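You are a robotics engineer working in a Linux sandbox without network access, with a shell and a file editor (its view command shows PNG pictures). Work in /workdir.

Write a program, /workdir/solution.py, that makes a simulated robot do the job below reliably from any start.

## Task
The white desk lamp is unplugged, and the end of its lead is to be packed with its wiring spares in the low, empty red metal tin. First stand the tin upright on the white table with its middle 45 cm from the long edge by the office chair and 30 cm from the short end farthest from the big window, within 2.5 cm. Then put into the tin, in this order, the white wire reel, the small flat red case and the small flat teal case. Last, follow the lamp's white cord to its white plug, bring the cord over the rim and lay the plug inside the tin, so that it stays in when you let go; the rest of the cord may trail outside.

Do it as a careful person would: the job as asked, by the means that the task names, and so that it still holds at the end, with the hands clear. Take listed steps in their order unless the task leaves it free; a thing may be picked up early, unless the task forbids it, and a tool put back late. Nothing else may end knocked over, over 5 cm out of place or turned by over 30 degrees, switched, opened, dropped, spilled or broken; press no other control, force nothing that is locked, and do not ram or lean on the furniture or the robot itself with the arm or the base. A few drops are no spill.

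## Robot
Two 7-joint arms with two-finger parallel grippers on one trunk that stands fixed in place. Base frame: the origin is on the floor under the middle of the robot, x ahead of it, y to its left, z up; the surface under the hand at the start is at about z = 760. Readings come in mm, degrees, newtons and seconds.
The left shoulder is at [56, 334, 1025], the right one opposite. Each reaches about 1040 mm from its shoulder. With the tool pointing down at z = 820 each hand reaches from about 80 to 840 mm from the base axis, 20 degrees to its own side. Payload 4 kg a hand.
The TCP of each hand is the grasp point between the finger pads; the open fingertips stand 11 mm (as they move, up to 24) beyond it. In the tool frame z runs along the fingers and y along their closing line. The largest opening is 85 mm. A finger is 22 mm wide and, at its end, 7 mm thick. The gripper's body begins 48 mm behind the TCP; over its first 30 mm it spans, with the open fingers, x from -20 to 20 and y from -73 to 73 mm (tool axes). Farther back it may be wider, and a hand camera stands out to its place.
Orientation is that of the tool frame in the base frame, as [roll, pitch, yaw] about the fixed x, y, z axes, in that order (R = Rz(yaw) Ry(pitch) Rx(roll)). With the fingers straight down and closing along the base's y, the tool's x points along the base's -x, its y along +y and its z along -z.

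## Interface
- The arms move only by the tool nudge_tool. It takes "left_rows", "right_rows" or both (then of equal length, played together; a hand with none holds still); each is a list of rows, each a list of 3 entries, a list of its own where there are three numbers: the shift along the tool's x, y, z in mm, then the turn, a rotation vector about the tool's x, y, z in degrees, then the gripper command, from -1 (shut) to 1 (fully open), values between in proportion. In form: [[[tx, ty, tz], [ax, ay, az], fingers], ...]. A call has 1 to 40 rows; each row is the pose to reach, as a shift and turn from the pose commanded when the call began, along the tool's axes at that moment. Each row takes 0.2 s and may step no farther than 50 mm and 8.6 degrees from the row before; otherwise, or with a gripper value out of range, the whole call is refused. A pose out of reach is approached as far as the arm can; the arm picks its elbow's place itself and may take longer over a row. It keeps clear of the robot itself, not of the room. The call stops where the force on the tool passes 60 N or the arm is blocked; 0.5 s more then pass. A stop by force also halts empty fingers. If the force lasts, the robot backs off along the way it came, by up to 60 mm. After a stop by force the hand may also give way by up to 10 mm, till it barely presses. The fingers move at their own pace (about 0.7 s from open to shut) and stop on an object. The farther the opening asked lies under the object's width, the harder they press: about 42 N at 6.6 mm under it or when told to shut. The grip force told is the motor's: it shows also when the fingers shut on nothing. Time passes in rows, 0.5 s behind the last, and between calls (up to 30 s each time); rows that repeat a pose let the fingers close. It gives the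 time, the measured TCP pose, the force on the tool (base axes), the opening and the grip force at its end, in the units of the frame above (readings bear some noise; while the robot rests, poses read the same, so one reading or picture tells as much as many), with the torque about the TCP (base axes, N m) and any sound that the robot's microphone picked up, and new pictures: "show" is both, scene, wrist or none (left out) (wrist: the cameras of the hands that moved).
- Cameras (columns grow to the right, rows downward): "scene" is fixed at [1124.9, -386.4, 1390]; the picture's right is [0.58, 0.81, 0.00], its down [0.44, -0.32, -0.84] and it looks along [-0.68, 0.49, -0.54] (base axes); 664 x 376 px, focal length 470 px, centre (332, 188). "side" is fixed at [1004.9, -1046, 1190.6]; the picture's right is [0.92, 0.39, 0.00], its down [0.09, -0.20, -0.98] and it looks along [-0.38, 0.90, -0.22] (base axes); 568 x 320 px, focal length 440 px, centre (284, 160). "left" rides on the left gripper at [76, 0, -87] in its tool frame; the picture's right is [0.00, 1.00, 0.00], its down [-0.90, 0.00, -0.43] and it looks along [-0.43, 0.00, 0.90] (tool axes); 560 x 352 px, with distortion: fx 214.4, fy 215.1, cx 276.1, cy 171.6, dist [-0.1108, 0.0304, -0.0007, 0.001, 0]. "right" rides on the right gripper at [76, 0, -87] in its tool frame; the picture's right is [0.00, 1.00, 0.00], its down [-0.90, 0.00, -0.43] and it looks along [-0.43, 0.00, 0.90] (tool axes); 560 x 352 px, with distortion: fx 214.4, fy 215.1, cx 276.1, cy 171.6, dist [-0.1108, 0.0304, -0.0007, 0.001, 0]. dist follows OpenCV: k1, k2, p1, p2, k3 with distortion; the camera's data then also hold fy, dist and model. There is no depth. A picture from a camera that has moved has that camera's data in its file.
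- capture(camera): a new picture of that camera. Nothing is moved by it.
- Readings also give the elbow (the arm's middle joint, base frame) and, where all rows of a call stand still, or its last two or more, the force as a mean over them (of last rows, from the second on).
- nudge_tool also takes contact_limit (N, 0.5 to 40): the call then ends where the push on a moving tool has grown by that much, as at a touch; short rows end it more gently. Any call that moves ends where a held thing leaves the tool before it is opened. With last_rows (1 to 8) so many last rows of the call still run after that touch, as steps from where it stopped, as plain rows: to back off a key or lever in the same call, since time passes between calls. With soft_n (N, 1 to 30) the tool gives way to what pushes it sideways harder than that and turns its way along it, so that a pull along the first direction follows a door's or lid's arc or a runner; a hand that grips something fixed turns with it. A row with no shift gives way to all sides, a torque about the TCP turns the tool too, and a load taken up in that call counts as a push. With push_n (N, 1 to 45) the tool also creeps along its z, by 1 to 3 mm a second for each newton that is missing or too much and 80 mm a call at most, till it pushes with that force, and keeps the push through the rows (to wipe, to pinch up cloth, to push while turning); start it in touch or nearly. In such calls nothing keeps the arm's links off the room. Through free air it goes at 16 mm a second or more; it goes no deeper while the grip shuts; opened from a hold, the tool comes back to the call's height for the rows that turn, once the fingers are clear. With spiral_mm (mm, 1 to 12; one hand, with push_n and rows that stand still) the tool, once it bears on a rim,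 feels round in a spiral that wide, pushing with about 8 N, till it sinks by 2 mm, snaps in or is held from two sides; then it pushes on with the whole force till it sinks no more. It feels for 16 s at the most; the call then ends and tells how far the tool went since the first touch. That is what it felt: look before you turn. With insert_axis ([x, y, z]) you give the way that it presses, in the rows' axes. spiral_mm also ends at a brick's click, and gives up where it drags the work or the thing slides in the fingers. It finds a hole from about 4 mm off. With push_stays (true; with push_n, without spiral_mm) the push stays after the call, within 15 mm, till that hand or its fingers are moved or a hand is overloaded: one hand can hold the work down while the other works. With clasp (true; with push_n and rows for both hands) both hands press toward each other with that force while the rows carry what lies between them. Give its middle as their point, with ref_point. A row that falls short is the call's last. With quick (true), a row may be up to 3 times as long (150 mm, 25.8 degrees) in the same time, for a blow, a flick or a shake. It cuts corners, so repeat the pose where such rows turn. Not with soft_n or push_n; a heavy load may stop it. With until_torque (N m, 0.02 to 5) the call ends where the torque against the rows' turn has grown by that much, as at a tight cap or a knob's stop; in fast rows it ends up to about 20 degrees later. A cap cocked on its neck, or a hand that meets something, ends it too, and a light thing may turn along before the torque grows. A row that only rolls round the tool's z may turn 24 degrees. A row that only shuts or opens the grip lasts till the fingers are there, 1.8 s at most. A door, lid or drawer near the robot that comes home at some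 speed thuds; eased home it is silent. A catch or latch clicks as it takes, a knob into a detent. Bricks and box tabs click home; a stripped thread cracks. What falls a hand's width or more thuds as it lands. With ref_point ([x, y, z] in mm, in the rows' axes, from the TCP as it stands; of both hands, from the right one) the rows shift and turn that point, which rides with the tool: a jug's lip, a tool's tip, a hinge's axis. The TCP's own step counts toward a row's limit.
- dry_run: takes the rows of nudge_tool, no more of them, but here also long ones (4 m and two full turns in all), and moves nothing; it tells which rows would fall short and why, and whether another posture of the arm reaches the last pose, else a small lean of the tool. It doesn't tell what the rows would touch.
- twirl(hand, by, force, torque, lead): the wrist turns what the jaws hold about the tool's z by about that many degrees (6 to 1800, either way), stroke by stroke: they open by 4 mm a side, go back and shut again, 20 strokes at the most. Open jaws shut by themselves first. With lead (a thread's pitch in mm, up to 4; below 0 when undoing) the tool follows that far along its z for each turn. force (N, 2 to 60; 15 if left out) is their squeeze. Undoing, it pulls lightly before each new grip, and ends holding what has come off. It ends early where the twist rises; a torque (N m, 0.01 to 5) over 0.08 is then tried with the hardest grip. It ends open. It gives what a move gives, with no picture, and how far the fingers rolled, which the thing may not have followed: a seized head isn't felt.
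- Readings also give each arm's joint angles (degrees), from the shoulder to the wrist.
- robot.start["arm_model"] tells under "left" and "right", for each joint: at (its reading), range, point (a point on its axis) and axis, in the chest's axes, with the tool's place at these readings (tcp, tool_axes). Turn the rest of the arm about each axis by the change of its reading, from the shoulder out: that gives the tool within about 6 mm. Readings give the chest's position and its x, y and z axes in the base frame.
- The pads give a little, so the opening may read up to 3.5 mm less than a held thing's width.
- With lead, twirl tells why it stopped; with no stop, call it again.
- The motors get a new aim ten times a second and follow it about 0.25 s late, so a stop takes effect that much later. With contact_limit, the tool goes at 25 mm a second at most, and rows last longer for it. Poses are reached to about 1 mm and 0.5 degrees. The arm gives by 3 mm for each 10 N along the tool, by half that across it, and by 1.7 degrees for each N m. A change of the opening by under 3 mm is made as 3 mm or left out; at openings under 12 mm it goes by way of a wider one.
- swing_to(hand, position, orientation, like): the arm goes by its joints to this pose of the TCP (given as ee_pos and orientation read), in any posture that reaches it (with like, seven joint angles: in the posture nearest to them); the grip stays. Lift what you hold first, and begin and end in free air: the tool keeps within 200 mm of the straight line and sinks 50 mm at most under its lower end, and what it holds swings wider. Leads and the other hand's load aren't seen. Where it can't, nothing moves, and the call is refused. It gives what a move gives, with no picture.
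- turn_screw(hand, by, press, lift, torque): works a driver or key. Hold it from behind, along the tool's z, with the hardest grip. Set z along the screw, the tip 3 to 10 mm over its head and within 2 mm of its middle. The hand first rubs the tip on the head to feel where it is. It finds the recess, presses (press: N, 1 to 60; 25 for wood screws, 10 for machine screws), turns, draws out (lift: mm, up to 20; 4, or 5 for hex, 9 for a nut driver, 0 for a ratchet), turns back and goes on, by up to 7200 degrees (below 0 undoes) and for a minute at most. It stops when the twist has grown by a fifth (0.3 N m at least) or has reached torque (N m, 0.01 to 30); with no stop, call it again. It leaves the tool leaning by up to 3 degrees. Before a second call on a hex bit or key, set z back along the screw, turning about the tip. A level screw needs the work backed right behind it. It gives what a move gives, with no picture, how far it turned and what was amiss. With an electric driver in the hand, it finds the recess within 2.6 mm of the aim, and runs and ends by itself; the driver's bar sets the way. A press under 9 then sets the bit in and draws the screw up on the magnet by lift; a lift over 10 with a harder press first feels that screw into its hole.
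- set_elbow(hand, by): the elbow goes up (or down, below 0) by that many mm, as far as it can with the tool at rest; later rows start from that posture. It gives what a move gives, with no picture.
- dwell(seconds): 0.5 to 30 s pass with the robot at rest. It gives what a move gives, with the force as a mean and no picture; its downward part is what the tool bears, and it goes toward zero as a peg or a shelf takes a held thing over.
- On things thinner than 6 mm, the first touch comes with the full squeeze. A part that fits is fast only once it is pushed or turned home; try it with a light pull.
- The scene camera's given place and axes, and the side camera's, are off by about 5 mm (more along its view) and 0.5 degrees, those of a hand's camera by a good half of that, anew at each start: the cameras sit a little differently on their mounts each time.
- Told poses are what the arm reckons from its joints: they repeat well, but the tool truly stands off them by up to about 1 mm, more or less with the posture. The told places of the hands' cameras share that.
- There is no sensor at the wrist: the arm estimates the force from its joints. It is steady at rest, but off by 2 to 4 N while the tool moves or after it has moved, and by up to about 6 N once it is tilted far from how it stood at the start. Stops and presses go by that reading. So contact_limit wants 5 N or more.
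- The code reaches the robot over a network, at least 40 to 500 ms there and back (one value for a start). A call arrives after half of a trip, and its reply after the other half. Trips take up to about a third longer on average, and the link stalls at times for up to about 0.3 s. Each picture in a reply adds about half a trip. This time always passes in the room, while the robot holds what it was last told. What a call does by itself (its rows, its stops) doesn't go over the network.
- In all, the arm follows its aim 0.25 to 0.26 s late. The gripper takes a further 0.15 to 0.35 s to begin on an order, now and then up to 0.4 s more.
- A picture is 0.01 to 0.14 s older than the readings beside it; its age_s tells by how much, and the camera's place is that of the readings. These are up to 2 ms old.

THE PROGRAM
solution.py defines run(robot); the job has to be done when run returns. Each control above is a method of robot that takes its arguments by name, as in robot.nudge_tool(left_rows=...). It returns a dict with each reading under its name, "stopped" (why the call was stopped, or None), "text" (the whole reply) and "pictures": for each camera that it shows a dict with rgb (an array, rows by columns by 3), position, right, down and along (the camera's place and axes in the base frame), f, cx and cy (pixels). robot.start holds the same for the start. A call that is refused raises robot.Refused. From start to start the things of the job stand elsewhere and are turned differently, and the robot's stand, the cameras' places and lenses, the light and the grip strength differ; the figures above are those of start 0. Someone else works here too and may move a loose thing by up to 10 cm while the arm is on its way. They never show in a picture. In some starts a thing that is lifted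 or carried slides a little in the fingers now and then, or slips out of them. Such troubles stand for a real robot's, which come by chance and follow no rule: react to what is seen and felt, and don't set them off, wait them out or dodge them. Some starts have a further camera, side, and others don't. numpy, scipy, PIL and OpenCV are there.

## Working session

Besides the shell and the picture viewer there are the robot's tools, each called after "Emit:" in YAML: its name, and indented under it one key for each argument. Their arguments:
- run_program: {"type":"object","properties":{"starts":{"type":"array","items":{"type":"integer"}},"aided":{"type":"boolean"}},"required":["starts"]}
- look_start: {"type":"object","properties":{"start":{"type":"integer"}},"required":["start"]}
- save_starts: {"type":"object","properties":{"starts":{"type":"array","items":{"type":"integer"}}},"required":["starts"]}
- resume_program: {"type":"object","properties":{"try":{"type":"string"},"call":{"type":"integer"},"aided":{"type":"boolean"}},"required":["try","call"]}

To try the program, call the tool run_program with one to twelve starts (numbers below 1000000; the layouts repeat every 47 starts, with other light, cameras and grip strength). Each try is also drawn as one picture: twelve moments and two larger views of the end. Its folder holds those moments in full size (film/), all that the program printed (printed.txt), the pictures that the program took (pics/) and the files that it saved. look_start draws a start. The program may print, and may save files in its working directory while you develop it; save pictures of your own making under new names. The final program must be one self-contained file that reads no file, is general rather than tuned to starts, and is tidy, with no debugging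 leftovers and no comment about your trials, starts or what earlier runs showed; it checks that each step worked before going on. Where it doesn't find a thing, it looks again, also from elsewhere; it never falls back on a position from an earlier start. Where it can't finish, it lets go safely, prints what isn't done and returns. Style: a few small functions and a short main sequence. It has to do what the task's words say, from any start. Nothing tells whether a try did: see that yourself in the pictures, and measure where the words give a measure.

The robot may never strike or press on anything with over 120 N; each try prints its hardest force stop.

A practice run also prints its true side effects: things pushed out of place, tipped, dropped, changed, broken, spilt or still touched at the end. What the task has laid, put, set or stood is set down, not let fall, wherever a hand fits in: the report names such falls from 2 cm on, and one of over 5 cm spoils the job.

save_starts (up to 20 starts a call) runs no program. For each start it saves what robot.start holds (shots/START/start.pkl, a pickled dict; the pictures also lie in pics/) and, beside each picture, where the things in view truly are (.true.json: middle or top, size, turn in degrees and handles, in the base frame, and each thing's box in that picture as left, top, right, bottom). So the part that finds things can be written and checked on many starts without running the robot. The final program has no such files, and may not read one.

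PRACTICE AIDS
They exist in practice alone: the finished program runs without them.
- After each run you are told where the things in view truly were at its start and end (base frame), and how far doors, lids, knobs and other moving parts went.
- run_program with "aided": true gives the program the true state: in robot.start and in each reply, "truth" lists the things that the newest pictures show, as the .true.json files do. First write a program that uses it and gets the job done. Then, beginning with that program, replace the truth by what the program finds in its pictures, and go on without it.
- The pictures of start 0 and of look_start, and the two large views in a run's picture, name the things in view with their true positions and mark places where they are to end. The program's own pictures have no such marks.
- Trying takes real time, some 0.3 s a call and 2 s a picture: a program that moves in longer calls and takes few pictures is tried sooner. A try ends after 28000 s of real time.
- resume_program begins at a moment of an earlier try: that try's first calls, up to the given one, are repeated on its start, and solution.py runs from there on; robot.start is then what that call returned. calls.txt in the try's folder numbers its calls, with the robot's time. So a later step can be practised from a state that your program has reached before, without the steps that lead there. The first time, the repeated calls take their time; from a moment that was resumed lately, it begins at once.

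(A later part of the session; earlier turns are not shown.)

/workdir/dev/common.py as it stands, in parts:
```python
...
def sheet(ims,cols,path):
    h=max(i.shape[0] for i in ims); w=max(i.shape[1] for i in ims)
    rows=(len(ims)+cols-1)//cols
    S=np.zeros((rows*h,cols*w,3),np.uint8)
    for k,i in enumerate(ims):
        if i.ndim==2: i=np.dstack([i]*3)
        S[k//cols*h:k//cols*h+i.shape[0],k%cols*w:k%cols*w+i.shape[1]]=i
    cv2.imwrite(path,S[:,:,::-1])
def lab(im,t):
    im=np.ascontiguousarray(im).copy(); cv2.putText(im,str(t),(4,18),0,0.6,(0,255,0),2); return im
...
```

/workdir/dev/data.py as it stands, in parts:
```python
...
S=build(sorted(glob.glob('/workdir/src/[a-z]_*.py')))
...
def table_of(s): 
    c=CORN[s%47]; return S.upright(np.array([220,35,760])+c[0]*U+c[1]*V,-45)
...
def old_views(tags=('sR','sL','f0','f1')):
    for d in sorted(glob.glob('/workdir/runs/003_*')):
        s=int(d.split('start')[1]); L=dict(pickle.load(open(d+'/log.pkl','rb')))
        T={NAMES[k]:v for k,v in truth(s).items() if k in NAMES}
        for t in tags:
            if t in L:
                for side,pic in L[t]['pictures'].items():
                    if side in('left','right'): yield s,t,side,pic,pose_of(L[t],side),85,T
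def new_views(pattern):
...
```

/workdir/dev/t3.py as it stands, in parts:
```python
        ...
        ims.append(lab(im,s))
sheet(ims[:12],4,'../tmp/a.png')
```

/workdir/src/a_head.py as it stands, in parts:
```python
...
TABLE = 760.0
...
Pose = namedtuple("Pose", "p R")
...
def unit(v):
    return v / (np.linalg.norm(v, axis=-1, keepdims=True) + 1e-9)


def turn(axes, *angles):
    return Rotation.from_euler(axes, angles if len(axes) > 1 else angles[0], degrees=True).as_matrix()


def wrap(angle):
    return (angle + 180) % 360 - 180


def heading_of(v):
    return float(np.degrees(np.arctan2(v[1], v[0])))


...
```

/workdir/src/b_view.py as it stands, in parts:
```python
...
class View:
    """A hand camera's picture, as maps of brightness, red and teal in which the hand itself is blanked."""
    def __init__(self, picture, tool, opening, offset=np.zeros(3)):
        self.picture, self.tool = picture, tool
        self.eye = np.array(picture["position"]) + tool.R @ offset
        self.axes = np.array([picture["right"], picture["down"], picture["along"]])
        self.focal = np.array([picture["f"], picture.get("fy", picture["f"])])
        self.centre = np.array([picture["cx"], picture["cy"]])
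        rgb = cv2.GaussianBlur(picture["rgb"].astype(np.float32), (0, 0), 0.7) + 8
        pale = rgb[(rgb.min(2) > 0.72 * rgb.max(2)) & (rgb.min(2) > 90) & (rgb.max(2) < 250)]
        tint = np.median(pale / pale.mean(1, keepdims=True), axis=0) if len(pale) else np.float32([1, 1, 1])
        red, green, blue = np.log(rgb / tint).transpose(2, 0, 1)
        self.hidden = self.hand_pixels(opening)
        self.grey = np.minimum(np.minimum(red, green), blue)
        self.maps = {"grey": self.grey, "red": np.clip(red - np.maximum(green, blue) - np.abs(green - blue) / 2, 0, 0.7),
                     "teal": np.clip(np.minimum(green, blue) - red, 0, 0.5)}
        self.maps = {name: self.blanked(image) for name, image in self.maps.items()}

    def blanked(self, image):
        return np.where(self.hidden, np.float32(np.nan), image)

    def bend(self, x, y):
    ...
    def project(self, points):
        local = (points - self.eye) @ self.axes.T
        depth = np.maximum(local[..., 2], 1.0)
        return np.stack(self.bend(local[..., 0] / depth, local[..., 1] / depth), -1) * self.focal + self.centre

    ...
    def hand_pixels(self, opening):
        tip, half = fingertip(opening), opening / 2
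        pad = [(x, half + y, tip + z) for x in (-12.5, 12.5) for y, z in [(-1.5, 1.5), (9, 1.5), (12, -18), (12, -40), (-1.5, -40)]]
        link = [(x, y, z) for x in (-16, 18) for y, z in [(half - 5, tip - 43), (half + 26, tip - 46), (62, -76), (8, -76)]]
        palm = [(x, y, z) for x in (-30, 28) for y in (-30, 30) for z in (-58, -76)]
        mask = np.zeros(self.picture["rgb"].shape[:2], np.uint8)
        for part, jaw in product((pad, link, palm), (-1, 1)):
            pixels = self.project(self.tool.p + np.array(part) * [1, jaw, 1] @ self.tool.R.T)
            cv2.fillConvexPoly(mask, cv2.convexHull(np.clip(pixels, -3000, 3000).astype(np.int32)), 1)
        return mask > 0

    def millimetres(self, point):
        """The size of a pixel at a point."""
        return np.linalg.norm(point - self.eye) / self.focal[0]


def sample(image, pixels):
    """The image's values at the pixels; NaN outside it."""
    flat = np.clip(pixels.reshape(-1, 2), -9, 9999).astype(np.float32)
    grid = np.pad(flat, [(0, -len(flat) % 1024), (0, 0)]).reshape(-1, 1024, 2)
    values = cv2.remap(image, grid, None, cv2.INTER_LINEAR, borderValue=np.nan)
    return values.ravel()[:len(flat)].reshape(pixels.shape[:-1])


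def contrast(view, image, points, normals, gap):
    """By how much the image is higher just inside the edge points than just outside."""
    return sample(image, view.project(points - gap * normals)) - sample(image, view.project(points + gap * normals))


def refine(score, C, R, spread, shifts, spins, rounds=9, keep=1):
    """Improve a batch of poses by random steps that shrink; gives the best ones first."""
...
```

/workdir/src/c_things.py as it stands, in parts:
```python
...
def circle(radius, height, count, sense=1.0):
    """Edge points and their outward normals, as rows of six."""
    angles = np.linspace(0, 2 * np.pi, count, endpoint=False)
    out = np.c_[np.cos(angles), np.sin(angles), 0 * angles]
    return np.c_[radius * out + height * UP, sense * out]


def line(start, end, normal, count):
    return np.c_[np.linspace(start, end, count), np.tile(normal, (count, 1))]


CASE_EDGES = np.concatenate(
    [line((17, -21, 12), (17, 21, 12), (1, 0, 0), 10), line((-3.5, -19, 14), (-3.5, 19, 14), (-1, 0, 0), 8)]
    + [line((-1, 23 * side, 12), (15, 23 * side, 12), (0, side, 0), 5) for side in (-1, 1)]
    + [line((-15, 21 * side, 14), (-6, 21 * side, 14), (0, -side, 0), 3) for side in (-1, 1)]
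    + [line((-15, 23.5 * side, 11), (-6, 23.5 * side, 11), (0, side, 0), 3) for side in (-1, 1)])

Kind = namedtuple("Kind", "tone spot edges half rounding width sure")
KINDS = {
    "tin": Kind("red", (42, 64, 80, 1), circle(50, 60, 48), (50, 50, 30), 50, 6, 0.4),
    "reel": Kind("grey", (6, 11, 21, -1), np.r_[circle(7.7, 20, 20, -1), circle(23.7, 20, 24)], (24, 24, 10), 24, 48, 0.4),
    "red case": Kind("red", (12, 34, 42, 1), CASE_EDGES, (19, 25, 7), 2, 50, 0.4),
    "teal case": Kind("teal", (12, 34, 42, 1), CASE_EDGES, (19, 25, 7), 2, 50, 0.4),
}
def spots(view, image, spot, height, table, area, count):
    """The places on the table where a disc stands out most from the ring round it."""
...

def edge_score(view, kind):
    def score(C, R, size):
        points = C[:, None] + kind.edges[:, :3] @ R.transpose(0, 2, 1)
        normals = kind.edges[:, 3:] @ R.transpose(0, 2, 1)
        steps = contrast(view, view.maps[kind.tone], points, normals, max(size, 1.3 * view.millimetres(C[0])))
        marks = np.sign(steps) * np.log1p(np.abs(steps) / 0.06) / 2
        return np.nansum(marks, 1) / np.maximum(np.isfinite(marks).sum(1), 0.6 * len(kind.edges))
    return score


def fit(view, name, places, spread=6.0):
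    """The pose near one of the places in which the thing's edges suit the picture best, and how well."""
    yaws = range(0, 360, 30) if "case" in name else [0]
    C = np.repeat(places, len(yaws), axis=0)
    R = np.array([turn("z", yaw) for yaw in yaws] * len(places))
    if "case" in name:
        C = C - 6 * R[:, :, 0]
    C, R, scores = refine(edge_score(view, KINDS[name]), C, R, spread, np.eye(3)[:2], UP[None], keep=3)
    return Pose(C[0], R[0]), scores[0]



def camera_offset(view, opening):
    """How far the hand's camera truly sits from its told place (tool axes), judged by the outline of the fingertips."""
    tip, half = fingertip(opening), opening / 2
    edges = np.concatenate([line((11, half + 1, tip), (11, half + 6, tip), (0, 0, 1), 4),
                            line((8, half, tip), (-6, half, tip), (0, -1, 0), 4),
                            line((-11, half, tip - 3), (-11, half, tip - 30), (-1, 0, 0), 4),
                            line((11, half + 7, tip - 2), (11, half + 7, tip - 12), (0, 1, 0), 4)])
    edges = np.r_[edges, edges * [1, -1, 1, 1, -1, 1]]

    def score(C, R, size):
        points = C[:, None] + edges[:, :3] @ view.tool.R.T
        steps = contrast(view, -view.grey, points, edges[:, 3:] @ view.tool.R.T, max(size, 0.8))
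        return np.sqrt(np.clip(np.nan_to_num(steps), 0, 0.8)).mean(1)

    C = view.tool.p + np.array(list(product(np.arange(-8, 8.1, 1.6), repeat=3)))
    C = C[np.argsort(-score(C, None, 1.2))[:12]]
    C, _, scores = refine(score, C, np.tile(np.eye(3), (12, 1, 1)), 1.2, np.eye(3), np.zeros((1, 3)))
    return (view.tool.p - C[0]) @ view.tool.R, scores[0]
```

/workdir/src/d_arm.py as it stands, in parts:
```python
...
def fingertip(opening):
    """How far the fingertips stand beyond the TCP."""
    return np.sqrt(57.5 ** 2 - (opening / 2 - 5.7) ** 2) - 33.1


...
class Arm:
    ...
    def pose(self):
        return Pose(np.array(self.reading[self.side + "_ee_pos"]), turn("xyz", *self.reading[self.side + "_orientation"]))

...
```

```bash
cd /workdir/dev; cat > t4.py <<'E'
from data import *
from collections import defaultdict
np.set_printoptions(precision=1,suppress=True,linewidth=200)
def calibrated(views):
    views=list(views); best={}
    for s,t,side,pic,tool,w,T in views:
        if w>84:
            o,sc=S.camera_offset(S.View(pic,tool,w),w)
            if sc>best.get((s,side),(0,0.5))[1]: best[s,side]=(o,sc)
    for s,t,side,pic,tool,w,T in views: yield s,t,side,S.View(pic,tool,w,best.get((s,side),(np.zeros(3),))[0]),T
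if __name__=='__main__':
  R=defaultdict(list); t0=time.time()
  import itertools
  for s,t,side,v,T in calibrated(itertools.chain(old_views(('sR','sL','f0')),new_views('004*'))):
    tab=table_of(s)
    for name,k in S.KINDS.items():
        P=S.spots(v,v.maps[k.tone],k.spot,2*k.half[2],tab,(760,620),4)
        if not len(P): pose,sc=None,0
        else: pose,sc=S.fit(v,name,P)
        tr=T.get(name); vis=False; e=None
        if tr:
            c=np.array(tr['centre']); px=v.project(c+[0,0,k.half[2]])
            ring=v.project(c+S.circle(min(k.half[:2]),k.half[2],12)[:,:3]); vis=np.isfinite(S.sample(v.maps['grey'],ring)).mean()
            if abs(c[2]-760-k.half[2])>1.5: vis=-1
            if pose is not None: e=np.r_[(pose.p-c)[:2],S.wrap(S.heading_of(pose.R[:,0])-tr['yaw']-90) if 'case' in name else 0]
        R[name].append((s,t if isinstance(t,str) else t[0],side,vis,sc,e,np.linalg.norm(v.eye-c) if tr else 0))
  print(time.time()-t0)
  for name,rows in R.items():
    good=[r for r in rows if r[5] is not None and np.hypot(*r[5][:2])<20 and r[3]>=0]
    print('==',name,len(good),'scores',np.percentile([r[4] for r in good if r[3]>.9],[0,5,25,50]).round(2)*10)
    for lo,hi in[(0,260),(260,2000)]:
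        E=np.array([r[5] for r in good if lo<r[6]<hi and r[2]=='left' and r[3]>.6]); print(' dist',lo,len(E),'median',np.median(E,0),'abs p50/p90/max',np.percentile(np.abs(E),[50,90,100],axis=0).T.ravel())
    print(' missed',[(r[0],r[1],round(r[3],1),round(r[4],2)) for r in rows if r[3]>.75 and not any(r is g for g in good)])
    print(' false',sorted([(round(r[4],2),r[0],r[1],round(float(r[3]),1)) for r in rows if r[3]>=0 and not any(r is g for g in good)],key=lambda x:-x[0])[:12])
    print(' bad',[(r[0],r[1],r[5].round().tolist(),round(r[4],2),round(r[6])) for r in good if r[3]>.6 and (np.hypot(*r[5][:2])>7 or abs(r[5][2])>15)])
E
python3 t4.py | sed 's/np.float[0-9]*//g'
```

```text
39.14344811439514
== tin 103 scores [8.3 8.7 9.2 9.6]
 dist 0 34 median [ 1.2 -1.2  0. ] abs p50/p90/max [1.2 2.  2.9 1.2 3.3 4.3 0.  0.  0. ]
 dist 260 38 median [ 0.5 -0.2  0. ] abs p50/p90/max [ 2.5  4.  12.   1.3  3.8  4.7  0.   0.   0. ]
 missed []
 false [((0.4), 5, 47, 0.5), ((0.37), 5, 32, 0.0), ((0.32), 5, 57, 0.1), ((0.28), 6, 35, 0.0), ((0.24), 2, 32, 0.0), ((0.23), 5, 73, 0.0), ((0.21), 6, 40, 0.0), ((0.19), 2, 24, 0.0), ((0.18), 16, 28, 0.3), ((0.18), 6, 51, 0.0), ((0.18), 6, 69, 0.0), ((0.17), 5, 24, 0.0)]
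 bad [(1, 'sR', [4.0, 6.0, 0.0], (0.9), 580), (14, 'sR', [-6.0, 3.0, 0.0], (0.91), 535), (2, 0, [-4.0, -8.0, 0.0], (0.87), 498), (2, 0, [-8.0, 4.0, 0.0], (1.02), 522), (5, 0, [-12.0, -0.0, 0.0], (0.83), 559)]
== reel 47 scores [ 9.7 10.2 10.6 11.2]
 dist 0 11 median [ 1.7 -1.6  0. ] abs p50/p90/max [1.7 2.2 2.3 1.6 2.5 3.1 0.  0.  0. ]
 dist 260 17 median [1.8 0.3 0. ] abs p50/p90/max [1.9 5.4 5.6 1.6 3.3 7.7 0.  0.  0. ]
 missed [(0, 'sR', (1.0), (0.4)), (0, 'sL', (1.0), (0.26)), (1, 'sR', (1.0), (0.62)), (10, 'sL', (1.0), (0.34)), (13, 'sL', (1.0), (0.38)), (6, 'sL', (1.0), (0.52)), (7, 'sL', (1.0), (0.35)), (5, 0, (1.0), (0.16)), (6, 0, (1.0), (0.35)), (6, 4, (1.0), (0.46))]
 false [((0.67), 6, 22, 0.6), ((0.65), 2, 14, 0.3), ((0.62), 1, 'sR', 1.0), ((0.62), 6, 14, 0.0), ((0.58), 2, 20, 0.0), ((0.58), 6, 20, 0.0), ((0.57), 2, 6, 0.4), ((0.54), 6, 10, 0.0), ((0.53), 3, 'f0', 0.0), ((0.52), 10, 'f0', 0.0), ((0.52), 6, 'sL', 1.0), ((0.5), 4, 'f0', 0.0)]
 bad [(6, 'f0', [6.0, 8.0, 0.0], (1.18), 598)]
== red case 81 scores [5.  6.7 7.9 8.5]
 dist 0 12 median [3.6 0.6 0.2] abs p50/p90/max [  3.6   7.    7.7   1.8   4.6   9.    0.6   2.9 179.8]
 dist 260 43 median [2.  1.3 0.5] abs p50/p90/max [ 2.4  7.5 12.1  2.9  6.1  8.5  1.5  3.3  5.6]
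 missed []
 false [((0.64), 2, 44, 0.0), ((0.62), 6, 6, 0.0), ((0.6), 2, 34, 0.0), ((0.55), 3, 'sR', 0.0), ((0.54), 16, 42, 0.0), ((0.52), 2, 37, 0.0), ((0.52), 2, 42, 0.0), ((0.5), 16, 37, 0.0), ((0.49), 6, 10, 0.0), ((0.48), 13, 'sR', 0.4), ((0.48), 16, 28, 0.0), ((0.47), 16, 34, 0.0)]
 bad [(6, 'f0', [4.0, 7.0, 1.0], (0.94), 440), (2, 0, [-4.0, 7.0, 3.0], (0.93), 592), (2, 14, [8.0, 4.0, 3.0], (0.82), 351), (2, 28, [8.0, 5.0, 0.0], (0.69), 205), (5, 0, [-9.0, -3.0, 4.0], (0.74), 529), (5, 28, [7.0, 9.0, 180.0], (0.66), 213), (5, 37, [7.0, 4.0, -6.0], (0.66), 263), (6, 0, [8.0, 8.0, 180.0], (0.79), 456), (6, 16, [9.0, 5.0, 1.0], (0.75), 267), (6, 20, [7.0, 4.0, -2.0], (0.86), 278), (6, 35, [6.0, -9.0, 0.0], (0.8), 353), (6, 53, [9.0, 6.0, -1.0], (0.74), 328), (6, 56, [12.0, 9.0, -0.0], (0.73), 292), (6, 61, [8.0, 6.0, -4.0], (0.76), 331)]
== teal case 91 scores [4.7 5.8 6.8 7.1]
 dist 0 5 median [ 2.7 -0.3 -0.2] abs p50/p90/max [2.7 3.5 3.8 1.4 2.  2.3 0.4 1.7 2.3]
 dist 260 40 median [1.4 2.4 0.9] abs p50/p90/max [ 2.6  5.6 10.9  3.5  7.4 13.8  1.6  3.9  5.7]
 missed [(16, 32, (1.0), (0.54)), (2, 0, (1.0), (0.5))]
 false [((0.65), 2, 34, 0.2), ((0.65), 2, 56, 0.2), ((0.59), 16, 34, 0.2), ((0.54), 16, 32, 1.0), ((0.5), 2, 0, 1.0), ((0.49), 16, 56, 0.2), ((0.44), 16, 24, 0.3), ((0.38), 16, 50, 0.0), ((0.33), 6, 53, 0.0), ((0.3), 2, 14, 0.0), ((0.3), 6, 75, 0.0), ((0.1), 6, 14, 0.0)]
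 bad [(1, 'f0', [1.0, 11.0, 3.0], (0.71), 574), (14, 'sR', [-7.0, 6.0, 1.0], (0.75), 460), (6, 'sL', [-3.0, 10.0, 5.0], (0.74), 656), (6, 'f0', [1.0, 14.0, 6.0], (0.64), 587), (16, 46, [7.0, 7.0, 5.0], (0.62), 336), (16, 54, [5.0, 5.0, 4.0], (0.65), 364), (2, 64, [4.0, 6.0, 3.0], (0.74), 382), (5, 0, [-14.0, -4.0, -2.0], (0.63), 622), (5, 24, [-11.0, -4.0, 4.0], (0.55), 309), (5, 32, [-8.0, -5.0, 3.0], (0.61), 338), (5, 53, [-4.0, 7.0, -1.0], (0.47), 199), (6, 0, [-12.0, 3.0, 5.0], (0.68), 572), (6, 73, [-7.0, 10.0, 2.0], (0.7), 361)]
```

```bash
cd /workdir/dev; cat > t5.py <<'E'
from t4 import *
import itertools
from scipy.optimize import minimize
D=[]
for s,t,side,v,T in calibrated(new_views('004*')):
    if side!='left': continue
    for name in S.KINDS:
        tr=T.get(name)
        if not tr or tr['tilt']>1: continue
        c=np.array(tr['centre'])-[0,0,S.KINDS[name].half[2]]
        if np.linalg.norm(c-v.eye)<330 and (abs(c[2]-760)<1 or name!='tin'): D.append((name,v,c,S.turn('z',tr['yaw']+90),abs(c[2]-760)<1))
def edges(p):
    xf,xl,yh,zc,zl,yl,ys=p; line=S.line
    return np.concatenate([line((xf,-21,zc),(xf,21,zc),(1,0,0),10), line((xl,-19,zl),(xl,19,zl),(-1,0,0),8)]
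    + [line((2,yh*side,zc),(15,yh*side,zc),(0,side,0),5) for side in (-1, 1)]
    + [line((-14,yl*side,zl),(-5,yl*side,zl),(0,-side,0),3) for side in (-1, 1)]
    + [line((-14,ys*side,zc),(-5,ys*side,zc),(0,side,0),3) for side in (-1, 1)])
def tot(b,names,k=None):
    return np.mean([S.edge_score(v,k(n) if k else S.KINDS[n])((c+v.tool.R@b)[None],R[None],0.5)[0] for n,v,c,R,on in D if n in names and (on or k)])
r=minimize(lambda b:-tot(b,('tin','reel')),[1,0,0],method='Powell'); b=r.x; print('bias',b.round(2),r.fun,tot(np.zeros(3),('tin','reel')))
for names in [('red case',),('teal case',)]:
    f=lambda p:-tot(b,names,lambda n:S.KINDS[n]._replace(edges=edges(p)))
    r=minimize(f,[17,-2,23,12,14,21,23.5],method='Powell'); print(names,r.x,r.fun,f([17,-3.5,23,12,14,21,23.5]))
ims=[]
for n,v,c,R,on in D:
    if 'case' in n and np.linalg.norm(c-v.eye)<200 and len(ims)<24:
        x,y=np.meshgrid(np.arange(-30,30,.2),np.arange(-35,35,.2),indexing='ij'); P=c+v.tool.R@b+np.stack([-x,-y,0*x+14],-1)@R.T
        m=v.project(P).astype(np.float32); im=cv2.remap(v.picture['rgb'],m,None,cv2.INTER_CUBIC); cv2.rectangle(im,(50,55),(300,245),(0,255,0),1); ims.append(im)
sheet(ims,6,'../tmp/a.png')
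E
python3 t5.py
```

```text
bias [0.1 0.1 4.1] -0.8880035505156859 0.5973912226075951
('red case',) [17.2 -3.4 23.   8.1 14.8 20.  23.6] -0.565229353314695 -0.45829792605253045
('teal case',) [17.3 -2.9 23.4  6.7 16.2 20.2 23.6] -0.4925272421258869 -0.4002382703629824
```

View /workdir/tmp/a.png

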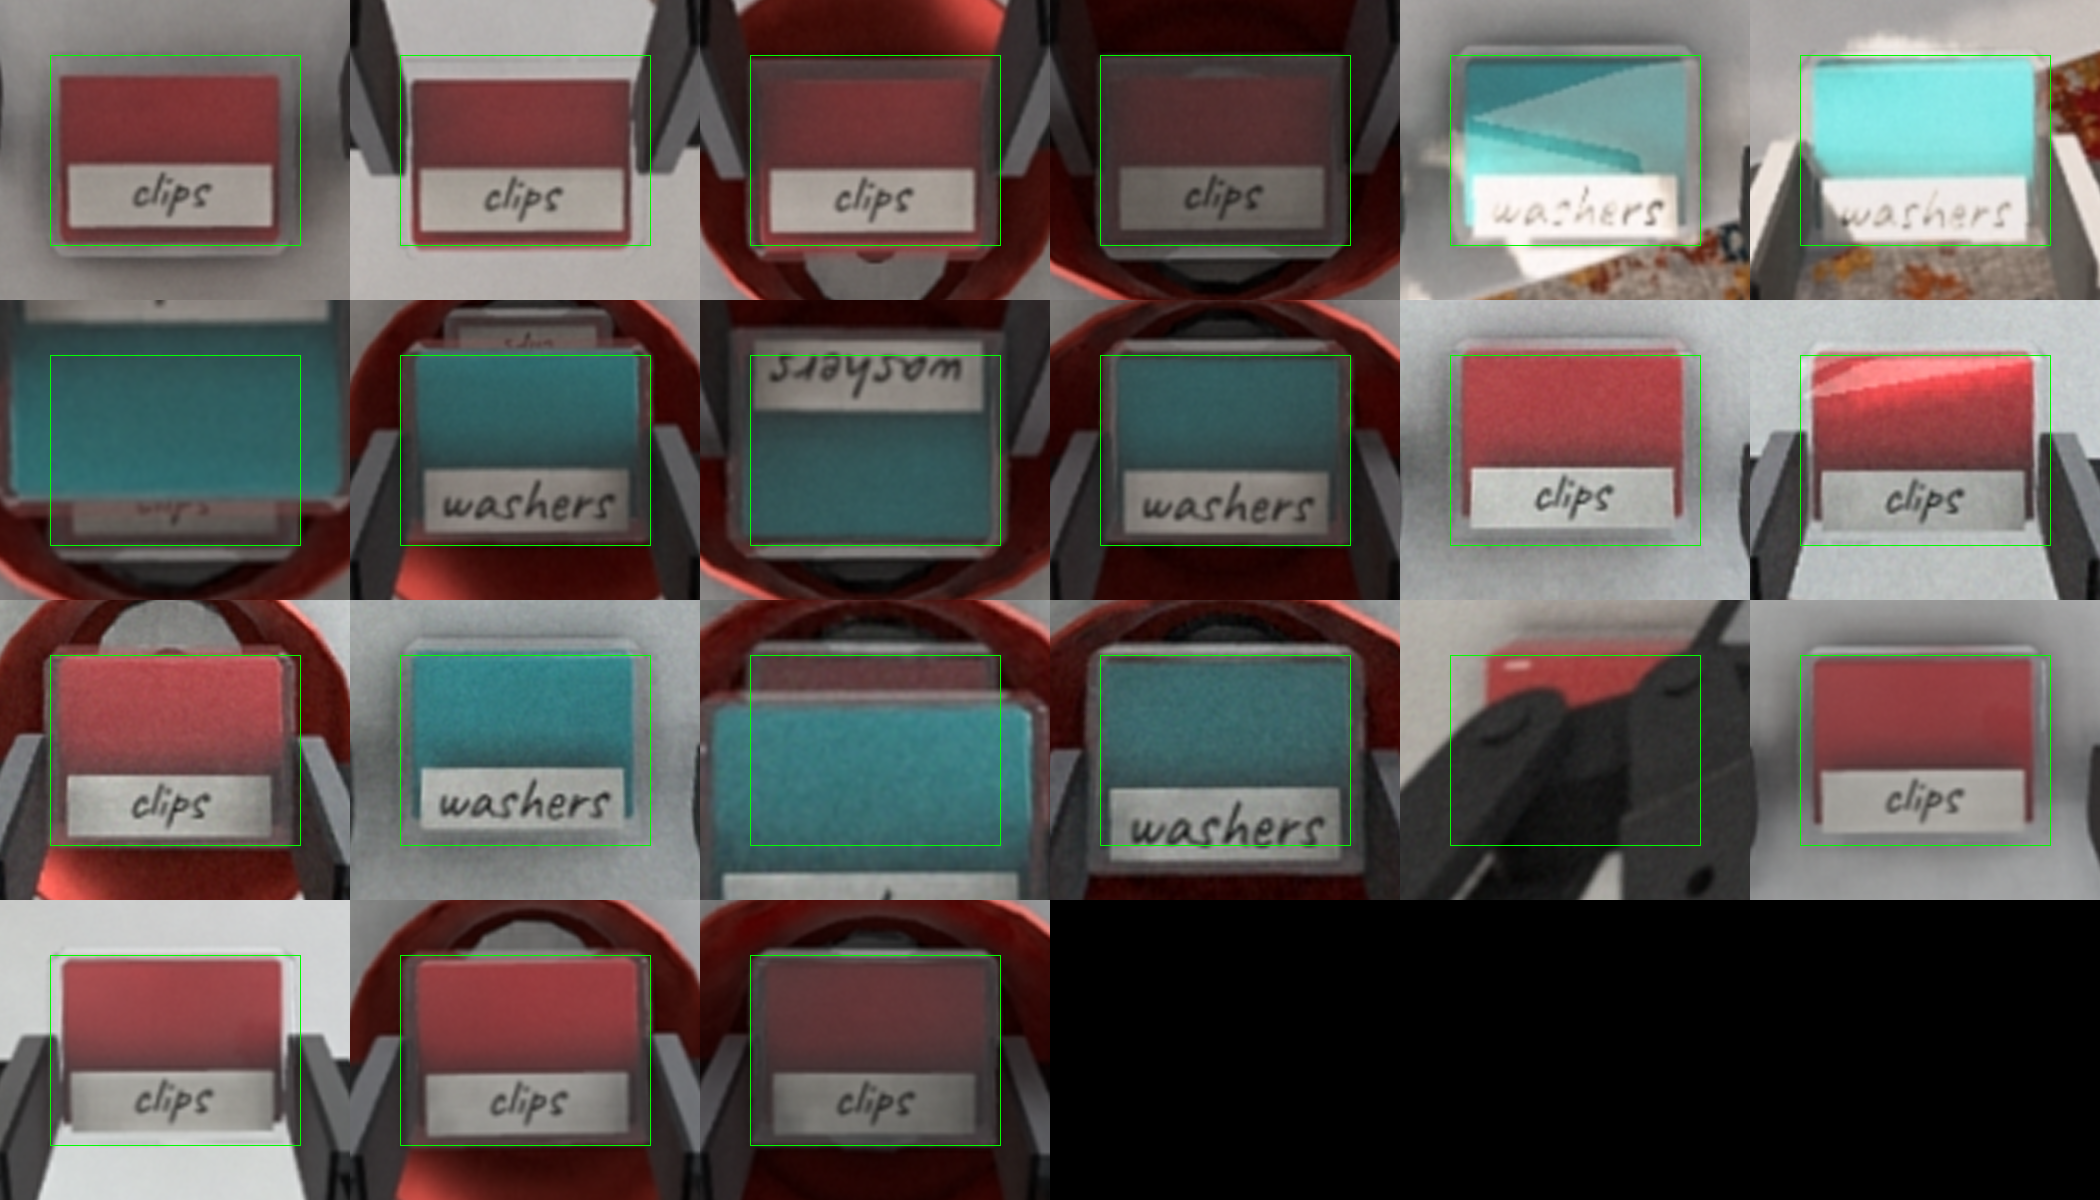

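```bash
cd /workdir/dev; cat > t6.py <<'E'
exec(open('t5.py').read().split("r=minimize")[0])
np.set_printoptions(precision=2)
def K(p):
    def k(n):
        e=S.circle(p[0],60,48) if n=='tin' else np.r_[S.circle(p[1],20,20,-1),S.circle(p[2],20,24)] if n=='reel' else edges(p[3:])
        return S.KINDS[n]._replace(edges=e)
    return k
D=[d for d in D if d[4]]
r=minimize(lambda p:-tot(p[:3],S.KINDS,K(p[3:])),[0,0,3,49.5,7.7,23.7,17,-3.4,23,7,14,20,23.3],method='Powell'); print(r.x,r.fun)
E
python3 t6.py
```

```text
[ 0.8   0.2   3.19 49.46  7.32 23.79 17.54 -3.2  23.36  6.94 14.26 19.75 23.81] -0.7346813901140333
```

```bash
cd /workdir/dev; python3 - <<'E'
p='../src/c_things.py'; s=open(p).read()
a=s.index("CASE_EDGES ="); b=s.index("Kind = ")
s=s[:a]+'''CASE_EDGES = np.concatenate(
    [line((17.5, -21, 7), (17.5, 21, 7), (1, 0, 0), 10), line((-3.2, -18, 14), (-3.2, 18, 14), (-1, 0, 0), 8)]
    + [line((-1, 23.4 * side, 7), (15, 23.4 * side, 7), (0, side, 0), 5) for side in (-1, 1)]
    + [line((-14, 20 * side, 14), (-6, 20 * side, 14), (0, -side, 0), 3) for side in (-1, 1)]
    + [line((-14, 23.6 * side, 7), (-6, 23.6 * side, 7), (0, side, 0), 3) for side in (-1, 1)])

'''+s[b:]
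s=s.replace("circle(50, 60, 48)","circle(49.5, 60, 48)").replace("circle(7.7, 20, 20, -1), circle(23.7, 20, 24)","circle(7.3, 20, 20, -1), circle(23.8, 20, 24)")
s=s.replace("tip, half = fingertip(opening), opening / 2\n    edges","tip, half = fingertip(opening) + DT, opening / 2 + DH\n    edges")
open(p,'w').write(s)
E
cat > t7.py <<'E'
from t4 import *
from scipy.optimize import minimize
np.set_printoptions(precision=2)
V=list(new_views('004*')); O=list(old_views(('f1',)))
for S.DT,S.DH in [(0,0),(0,1),(-1,1),(-1,0.5),(-2,0)]:
    D=[]
    for s,t,side,v,T in calibrated(V):
        for name in S.KINDS:
            tr=T.get(name)
            if not tr or tr['tilt']>1 or side!='left': continue
            c=np.array(tr['centre'])-[0,0,S.KINDS[name].half[2]]
            if np.linalg.norm(c-v.eye)<260 and abs(c[2]-760)<1: D.append((s,name,v,c,S.turn('z',tr['yaw']+90)))
    out=[]
    for st in (2,5,6,16):
        f=lambda b:-np.mean([S.edge_score(v,S.KINDS[n])((c+v.tool.R@b)[None],R[None],0.5)[0] for s,n,v,c,R in D if s==st])
        out.append(minimize(f,[0,0,1],method='Powell').x)
    offs=[S.camera_offset(S.View(pic,tool,w),w) for s,t,side,pic,tool,w,T in O]
    print(S.DT,S.DH,np.array(out).ravel(),np.mean(out,0),'| mean off',np.mean([o[0] for o in offs],0),np.mean([o[1] for o in offs]))
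E
python3 t7.py
```

```text
0 0 [ 0.86 -0.58  3.5   1.11  0.9   2.94  0.31 -0.56  3.5   0.61  0.88  2.88] [0.72 0.16 3.21] | mean off [-0.89 -0.4   1.99] 0.589034
0 1 [ 2.63 -0.54  0.93  2.92  1.    0.94  1.95 -0.53  1.    1.96  0.98  0.63] [2.37 0.23 0.87] | mean off [ 0.7  -0.39 -0.2 ] 0.6178904
-1 1 [ 2.53 -0.56  0.04  3.02  1.04 -0.06  1.95 -0.48  0.05  1.7   0.94  0.28] [2.3  0.24 0.08] | mean off [ 0.68 -0.38 -1.21] 0.6176413
-1 0.5 [ 1.91 -0.57  1.    1.96  0.97  1.11  1.15 -0.52  1.35  1.17  1.    0.93] [1.55 0.22 1.1 ] | mean off [-0.12 -0.37 -0.06] 0.6048011
-2 0 [ 1.04 -0.56  1.37  0.98  1.    1.23  0.33 -0.54  1.44  0.56  0.82  0.91] [0.72 0.18 1.24] | mean off [-0.9  -0.37  0.04] 0.5884855
```

```bash
cd /workdir/dev; python3 - <<'E'
p='../src/c_things.py'; s=open(p).read()
s=s.replace("fingertip(opening) + DT, opening / 2 + DH","fingertip(opening) - 1, opening / 2 + 0.7")
open(p,'w').write(s)
p='../src/b_view.py'; s=open(p).read()
s=s.replace('''        self.maps = {name: self.blanked(image) for name, image in self.maps.items()}

    def blanked(self, image):
        return np.where(self.hidden, np.float32(np.nan), image)
''','''        self.maps["pale"] = np.where(self.maps["red"] + self.maps["teal"] < 0.25, self.grey, np.float32(np.nan))
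        self.maps = {name: np.where(self.hidden, np.float32(np.nan), image) for name, image in self.maps.items()}

    def without(self, tone, points):
        """A map in which the body spanned by the points is blanked."""
        image = self.maps[tone].copy()
        cv2.fillConvexPoly(image, self.hull(points), np.nan)
        return image

    def hull(self, points):
        return cv2.convexHull(np.clip(self.project(points), -3000, 3000).astype(np.int32))
''')
s=s.replace('''            pixels = self.project(self.tool.p + np.array(part) * [1, jaw, 1] @ self.tool.R.T)
            cv2.fillConvexPoly(mask, cv2.convexHull(np.clip(pixels, -3000, 3000).astype(np.int32)), 1)
''','''            cv2.fillConvexPoly(mask, self.hull(self.tool.p + np.array(part) * [1, jaw, 1] @ self.tool.R.T), 1)
''')
open(p,'w').write(s)
p='../src/c_things.py'; s=open(p).read()
s=s.replace('"reel": Kind("grey"','"reel": Kind("pale"')
s=s.replace("def edge_score(view, kind):","def edge_score(view, image, edges):").replace("kind.edges[:, :3]","edges[:, :3]").replace("kind.edges[:, 3:]","edges[:, 3:]").replace("view.maps[kind.tone], points","image, points").replace("len(kind.edges)","len(edges)")
s=s.replace("def fit(view, name, places, spread=6.0):","def fit(view, image, name, places, spread=6.0):").replace("edge_score(view, KINDS[name])","edge_score(view, image, KINDS[name].edges)")
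open(p,'w').write(s)
p='t4.py'; s=open(p).read()
s=s.replace("""        P=S.spots(v,v.maps[k.tone],k.spot,2*k.half[2],tab,(760,620),4)
        if not len(P): pose,sc=None,0
        else: pose,sc=S.fit(v,name,P)
""","""        img=v.maps[k.tone]
        if name!='tin' and 'tin' in T: img=v.without(k.tone,np.array(T['tin']['centre'])+np.r_[S.circle(55,30,16),S.circle(46,-30,16)][:,:3])
        P=S.spots(v,img,k.spot,2*k.half[2],tab,(760,620),8 if name=='reel' else 3)
        if not len(P): pose,sc=None,0
        else: pose,sc=S.fit(v,img,name,P)
""")
open(p,'w').write(s)
E
python3 t4.py | sed 's/np.float[0-9]*//g'
```

```text
35.90165400505066
== tin 103 scores [ 8.4  8.7  9.3 10. ]
 dist 0 34 median [ 1.6 -1.1  0. ] abs p50/p90/max [1.6 2.8 3.2 1.1 1.9 2.6 0.  0.  0. ]
 dist 260 38 median [ 0.5 -1.   0. ] abs p50/p90/max [ 1.6  4.3 10.5  1.2  2.9  3.6  0.   0.   0. ]
 missed []
 false [((0.36), 5, 32, 0.0), ((0.32), 16, 28, 0.3), ((0.31), 5, 57, 0.1), ((0.31), 6, 73, 0.0), ((0.29), 6, 35, 0.0), ((0.24), 2, 24, 0.0), ((0.24), 5, 73, 0.0), ((0.23), 2, 32, 0.0), ((0.21), 6, 40, 0.0), ((0.19), 5, 53, 0.0), ((0.19), 6, 69, 0.0), ((0.18), 16, 50, 0.0)]
 bad [(0, 'sR', [6.0, 4.0, 0.0], (0.95), 540), (1, 'sR', [5.0, 6.0, 0.0], (0.91), 580), (14, 'sL', [8.0, -1.0, 0.0], (0.92), 545), (2, 'sR', [-0.0, 7.0, 0.0], (0.91), 581), (2, 0, [-8.0, 2.0, 0.0], (1.07), 525), (5, 0, [-10.0, -1.0, 0.0], (0.86), 562)]
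== reel 61 scores [ 9.6  9.7 10.7 11.2]
 dist 0 11 median [ 1.5 -1.4  0. ] abs p50/p90/max [1.5 1.9 1.9 1.4 2.4 3.1 0.  0.  0. ]
 dist 260 25 median [ 1.9 -1.3  0. ] abs p50/p90/max [2.1 4.7 6.1 1.6 4.2 4.4 0.  0.  0. ]
 missed []
 false [((0.68), 2, 14, 0.2), ((0.67), 2, 'f0', 0.0), ((0.63), 14, 'f0', 0.0), ((0.54), 10, 'f0', 0.0), ((0.54), 6, 6, 0.0), ((0.53), 6, 14, 0.0), ((0.51), 4, 'f0', 0.0), ((0.49), 4, 'sL', 0.4), ((0.46), 13, 'f0', 0.1), ((0.43), 6, 10, 0.0), ((0.42), 4, 'sR', 0.0), ((0.42), 9, 'f0', 0.0)]
 bad [(0, 'sR', [6.0, 4.0, 0.0], (1.11), 516), (1, 'sR', [4.0, 6.0, 0.0], (1.04), 492)]
== red case 85 scores [7.1 8.5 8.9 9.3]
 dist 0 12 median [ 1.4 -1.4  0. ] abs p50/p90/max [1.4 2.3 2.9 1.5 2.7 3.1 0.2 1.  1.9]
 dist 260 43 median [ 1.9 -0.3 -0.2] abs p50/p90/max [2.  3.6 6.2 1.6 3.4 4.2 0.7 1.7 3.1]
 missed []
 false [((0.58), 6, 14, 0.0), ((0.43), 2, 6, 0.2), ((0.42), 16, 6, 0.4), ((0.4), 6, 6, 0.0), ((0.39), 4, 'sR', 0.0), ((0.38), 2, 42, 0.0), ((0.38), 6, 47, 0.0), ((0.35), 2, 'sR', 0.0), ((0.31), 6, 10, 0.0), ((0.3), 2, 34, 0.0), ((0.27), 3, 'sR', 0.0), ((0.26), 2, 10, 0.2)]
 bad [(1, 'sR', [4.0, 6.0, 1.0], (0.95), 560), (5, 88, [5.0, 5.0, 0.0], (0.97), 531)]
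== teal case 99 scores [6.5 7.1 7.6 8. ]
 dist 0 5 median [ 0.8 -1.5  0. ] abs p50/p90/max [0.8 2.5 2.7 1.5 1.8 1.9 0.2 4.5 7.2]
 dist 260 42 median [ 1.9 -1.8  0.5] abs p50/p90/max [2.  3.6 6.9 2.4 4.2 6.8 0.7 1.4 8.8]
 missed [(2, 0, (1.0), (0.51))]
 false [((0.51), 2, 0, 1.0), ((0.21), 6, 53, 0.0), ((0.2), 2, 14, 0.0), ((0.19), 6, 75, 0.0), ((0.1), 16, 6, 0.0), (0, 3, 'f0', 0.0), (0, 4, 'f0', 0.0), (0, 16, 10, 0.0), (0, 16, 16, 0.0), (0, 16, 20, 0.0), (0, 16, 28, 0.0), (0, 16, 37, 0.0)]
 bad [(14, 'sR', [-5.0, 5.0, -1.0], (0.79), 460), (14, 'sL', [7.0, -3.0, 1.0], (0.78), 593), (6, 'f0', [2.0, 7.0, 1.0], (0.74), 589), (5, 0, [-8.0, -4.0, -0.0], (0.73), 625), (6, 0, [-7.0, 2.0, 0.0], (0.76), 575)]
```

```bash
cd /workdir/src; cat > c_zplug.py <<'E'

# ---------------------------------------------------------------- finding the plug

PLUG_HALF, PLUG_BEVEL = np.array([20.0, 18.0, 12.0]), 4.0
PLUG_BALLS = np.array([(*(corner * (PLUG_HALF - PLUG_BEVEL)), PLUG_BEVEL) for corner in np.array(list(product((-1, 1), repeat=3)))]
                      + [(0, 9.5, -29, 2), (0, -9.5, -29, 2), (30, 0, 0, 3)])


def cordless(view, place):
    """The brightness map with bright lines as thin as the cord wiped out."""
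    size = 2 * int(4 / view.millimetres(place) + 0.5) + 1
    image = cv2.morphologyEx(view.grey, cv2.MORPH_OPEN, cv2.getStructuringElement(cv2.MORPH_ELLIPSE, (size, size)))
    return np.where(view.hidden, np.float32(np.nan), cv2.GaussianBlur(image, (0, 0), 0.6))


def box_outline(C, R, eye, half, bevel):
    """The six straight edges that bound rounded boxes as seen from the eye: middles, half lengths, normals, shares."""
    sight, axes = unit(C - eye)[:, None], R.transpose(0, 2, 1)
    normals = unit(np.cross(axes, sight))
    normals = np.concatenate([normals, -normals], 1)
    middles = C[:, None] + (np.sign(np.round(normals @ R, 4)) * (half - bevel)) @ axes + bevel * normals
    reach = np.tile(axes * (half - bevel)[:, None], (1, 2, 1))
    lengths = np.linalg.norm(np.cross(reach, sight), axis=-1)
    return middles, reach, normals, lengths / lengths.sum(1, keepdims=True)


def edge_marks(view, image, middles, reach, normals, gap, count):
    """How clearly straight edges show, a brighter inside counting for more than a darker one."""
    def mark(step):
        return np.log1p(np.minimum(np.abs(step), 0.25) / 0.03) * np.where(step > 0, 1, NEG)

    centre = view.project(middles)
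    along, across = view.project(middles + reach) - centre, view.project(middles + gap * normals) - centre
    pixels = centre[:, :, None] + along[:, :, None] * np.linspace(-0.9, 0.9, count)[:, None]
    steps = np.nan_to_num(sample(image, pixels - across[:, :, None]) - sample(image, pixels + across[:, :, None]))
    return (mark(steps).mean(2) + mark(steps.mean(2))) / 2


def plug_score(views, place):
    """A score for poses of the plug (x towards its cord, pins along -z): its outline and the cord's sleeve."""
    bodies = [cordless(view, place) for view in views]

    def score(C, R, size):
        total = 0
        for view, body in zip(views, bodies):
            gap = 1.3 * view.millimetres(place) * max(1, size / 1.5)
            middles, reach, normals, shares = box_outline(C, R, view.eye, PLUG_HALF, PLUG_BEVEL)
            total = total + (edge_marks(view, body, middles, reach, normals, gap, 5) * shares).sum(1)
            sight, sleeve = unit(C - view.eye), R[:, :, 0]
            normals = unit(np.cross(sleeve, sight))[:, None] * [[1], [-1]]
            marks = edge_marks(view, view.maps["grey"], (C + SL * sleeve + SZ * R[:, :, 2])[:, None] + SR * normals, 5 * sleeve[:, None], normals, gap, 3)
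            shown = np.clip(2.2 * (0.75 - (sleeve * sight).sum(1)), 0, 1)
            total = total + SW * ((marks.mean(1) + marks.min(1)) / 2 - S0) * shown
        return total / len(views)
    return score


def plug_foot(C, R):
    """The height of the plug's lowest point over the table."""
    return (C[:, 2:] + R[:, 2] @ PLUG_BALLS[:, :3].T - PLUG_BALLS[:, 3]).min(1) - TABLE


def resting(C, R):
    """A bonus for poses in which the plug can lie: on the table, square to it, most likely on its pins."""
    foot, roll = plug_foot(C, R), np.abs(R[:, 2, 1])
    askew = np.minimum(roll, np.sqrt(np.maximum(1 - roll ** 2, 0)))
    return -0.03 * np.maximum(-foot - 2, 0) - 0.015 * np.maximum(foot - 2, 0) - ROLL * askew + PINS * (R[:, 2, 2] > 0.6)


def fit_plug(views, place, spread=8.0):
    """The pose of the plug lying near the place, and how well it suits the pictures."""
    looks, random = plug_score(views, place), np.random.default_rng(0)

    def score(C, R, size):
        return looks(C, R, size) + resting(C, R)

    angles = random.uniform(-1, 1, (6000, 3)) * [180, 50, 0]
    angles[4000:, 1] *= 3.6
    angles[5000:, 1:] = [0, 90] * random.choice([-1, 1], (1000, 1))
    R = Rotation.from_euler("ZYX", angles, degrees=True).as_matrix()
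    C = place + spread * random.normal(size=(6000, 3))
    C[:, 2] -= plug_foot(C, R)
    best = np.argsort(-score(C, R, 4.5))[:200]
    C, R, _ = refine(score, C[best], R[best], 4, np.eye(3), np.eye(3), 10, 12)
    flips = Rotation.create_group("D4").as_matrix()
    C, R, scores = refine(score, np.repeat(C[:8], 8, 0), (R[:8, None] @ flips).reshape(-1, 3, 3), 2, np.eye(3), np.eye(3), 12, 24)
    return Pose(C[0], R[0]), scores[0], (C, R, scores)

NEG, SL, SZ, SR, SW, S0, ROLL, PINS = 0.6, 27, 0, 4.5, 0.22, 0, 0.4, 0.08
E
cd ../dev; cat > t8.py <<'E'
from data import *
from t4 import calibrated
from collections import defaultdict
from common import crop
np.set_printoptions(precision=1,suppress=True,linewidth=200)
def draw(view,pose,P,size=200,half=50):
    q=view.project(P); k=size/(2*half/view.millimetres(P)); M=np.array([[k,0,size/2-k*q[0]],[0,k,size/2-k*q[1]]])
    im=cv2.warpAffine(view.picture['rgb'],M,(size,size),flags=cv2.INTER_CUBIC)
    g=im.astype(float); lo,hi=np.percentile(g,[3,99.7]); lo=max(lo,hi-150); im=np.clip((g-lo)/(hi-lo)*255,0,255).astype(np.uint8)
    if pose is None: return im
    f=lambda X:tuple((M@np.r_[view.project(X),1]).astype(int).tolist()); C,R=pose
    mid,al,n,w=S.box_outline(C[None],R[None],view.eye,S.PLUG_HALF,S.PLUG_BEVEL)
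    for m,a in zip(mid[0],al[0]): cv2.line(im,f(m-a),f(m+a),(0,255,0),1,cv2.LINE_AA)
    cv2.line(im,f(C+R[:,0]*20+S.SZ*R[:,2]),f(C+R[:,0]*33+S.SZ*R[:,2]),(255,0,0),2)
    for y in(-9.5,9.5): cv2.line(im,f(C+R@[0,y,-12]),f(C+R@[0,y,-31]),(0,0,255),1)
    return im
def err(pose,T):
    C,R=pose; ty=S.heading_of(R[:,1])  # truth x axis
    return np.r_[C-9.5*R[:,2]-T['centre'],S.wrap(ty-T['yaw']),np.degrees(np.arccos(R[2,2])),T['tilt']]
def sets():
    G=defaultdict(dict);TT={}
    for s,t,side,v,T in calibrated(old_views(('f0','f1','p0','p1','p2','p3'))): G[s][t]=v; TT[s]=T['plug']
    return G,TT
if __name__=='__main__':
    G,TT=sets(); ims=[]; rng=np.random.default_rng(0)
    for s in sorted(G):
        views=[G[s][t] for t in('p0','p2','p3')]; P=np.array(TT[s]['centre'])+[0,0,7]
        t0=time.time(); pose,sc,(C,R,scs)=S.fit_plug(views,P+rng.normal(size=3)*4)
        other=max([x for x,r in zip(scs,R) if r[:,0]@R[0][:,0]<.8]+[0])
        print(s,err(pose,TT[s]),'pitch',round(np.degrees(np.arcsin(pose.R[2,0]))),'roll',round(np.degrees(np.arcsin(pose.R[2,1]))),'foot',S.plug_foot(C[:1],R[:1]),round(sc,2),round(sc-other,2),round(time.time()-t0,1))
        ims+=[lab(draw(v,pose,P),s) for v in views]
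    sheet(ims,9,'../tmp/a.png')
E
python3 t8.py
```

```text
0 [ 1.4  0.2  0.6  1.  15.  21. ] pitch -15 roll 0 foot [-0.3] 1.63 0.16 0.4
1 [-3.3 -0.2 -1.  -8.1 18.8 44. ] pitch -19 roll 0 foot [-1.5] 2.48 0.16 0.3
2 [ 3.8 -1.5  2.1 -3.8  9.9  2. ] pitch 10 roll 0 foot [1.9] 2.59 0.36 0.3
3 [ 3.6  1.4 -3.2  0.7 45.6 43. ] pitch 45 roll 6 foot [-1.9] 2.3 0.3 0.3
4 [ 4.2 -0.1 -1.5 -5.4 13.   2. ] pitch 13 roll -1 foot [-1.7] 2.49 0.29 0.4
6 [ 3.3  1.3 -2.   0.8 11.2  1. ] pitch 11 roll 0 foot [-2.2] 1.9 0.11 0.3
7 [-0.3  0.3  1.3 -1.   4.9 10. ] pitch -5 roll 0 foot [0.9] 2.13 0.34 0.4
9 [ 8.3  3.1 -2.8 -0.8 29.6  8. ] pitch 29 roll 5 foot [-1.7] 2.44 0.25 0.3
10 [   1.2   -1.2   -0.5 -176.9   29.7   30. ] pitch 30 roll 0 foot [-0.5] 1.92 0.05 0.3
12 [-0.5  0.8  1.1  5.1  7.8  1. ] pitch 6 roll -4 foot [0.1] 2.08 0.34 0.3
13 [ 0.9 -0.5 -1.5  0.7  1.5  1. ] pitch 1 roll 0 foot [-2.] 2.1 0.37 0.3
14 [ 3.5  1.4  0.  -2.  44.1 44. ] pitch 44 roll 0 foot [-0.1] 2.21 0.28 0.3
```

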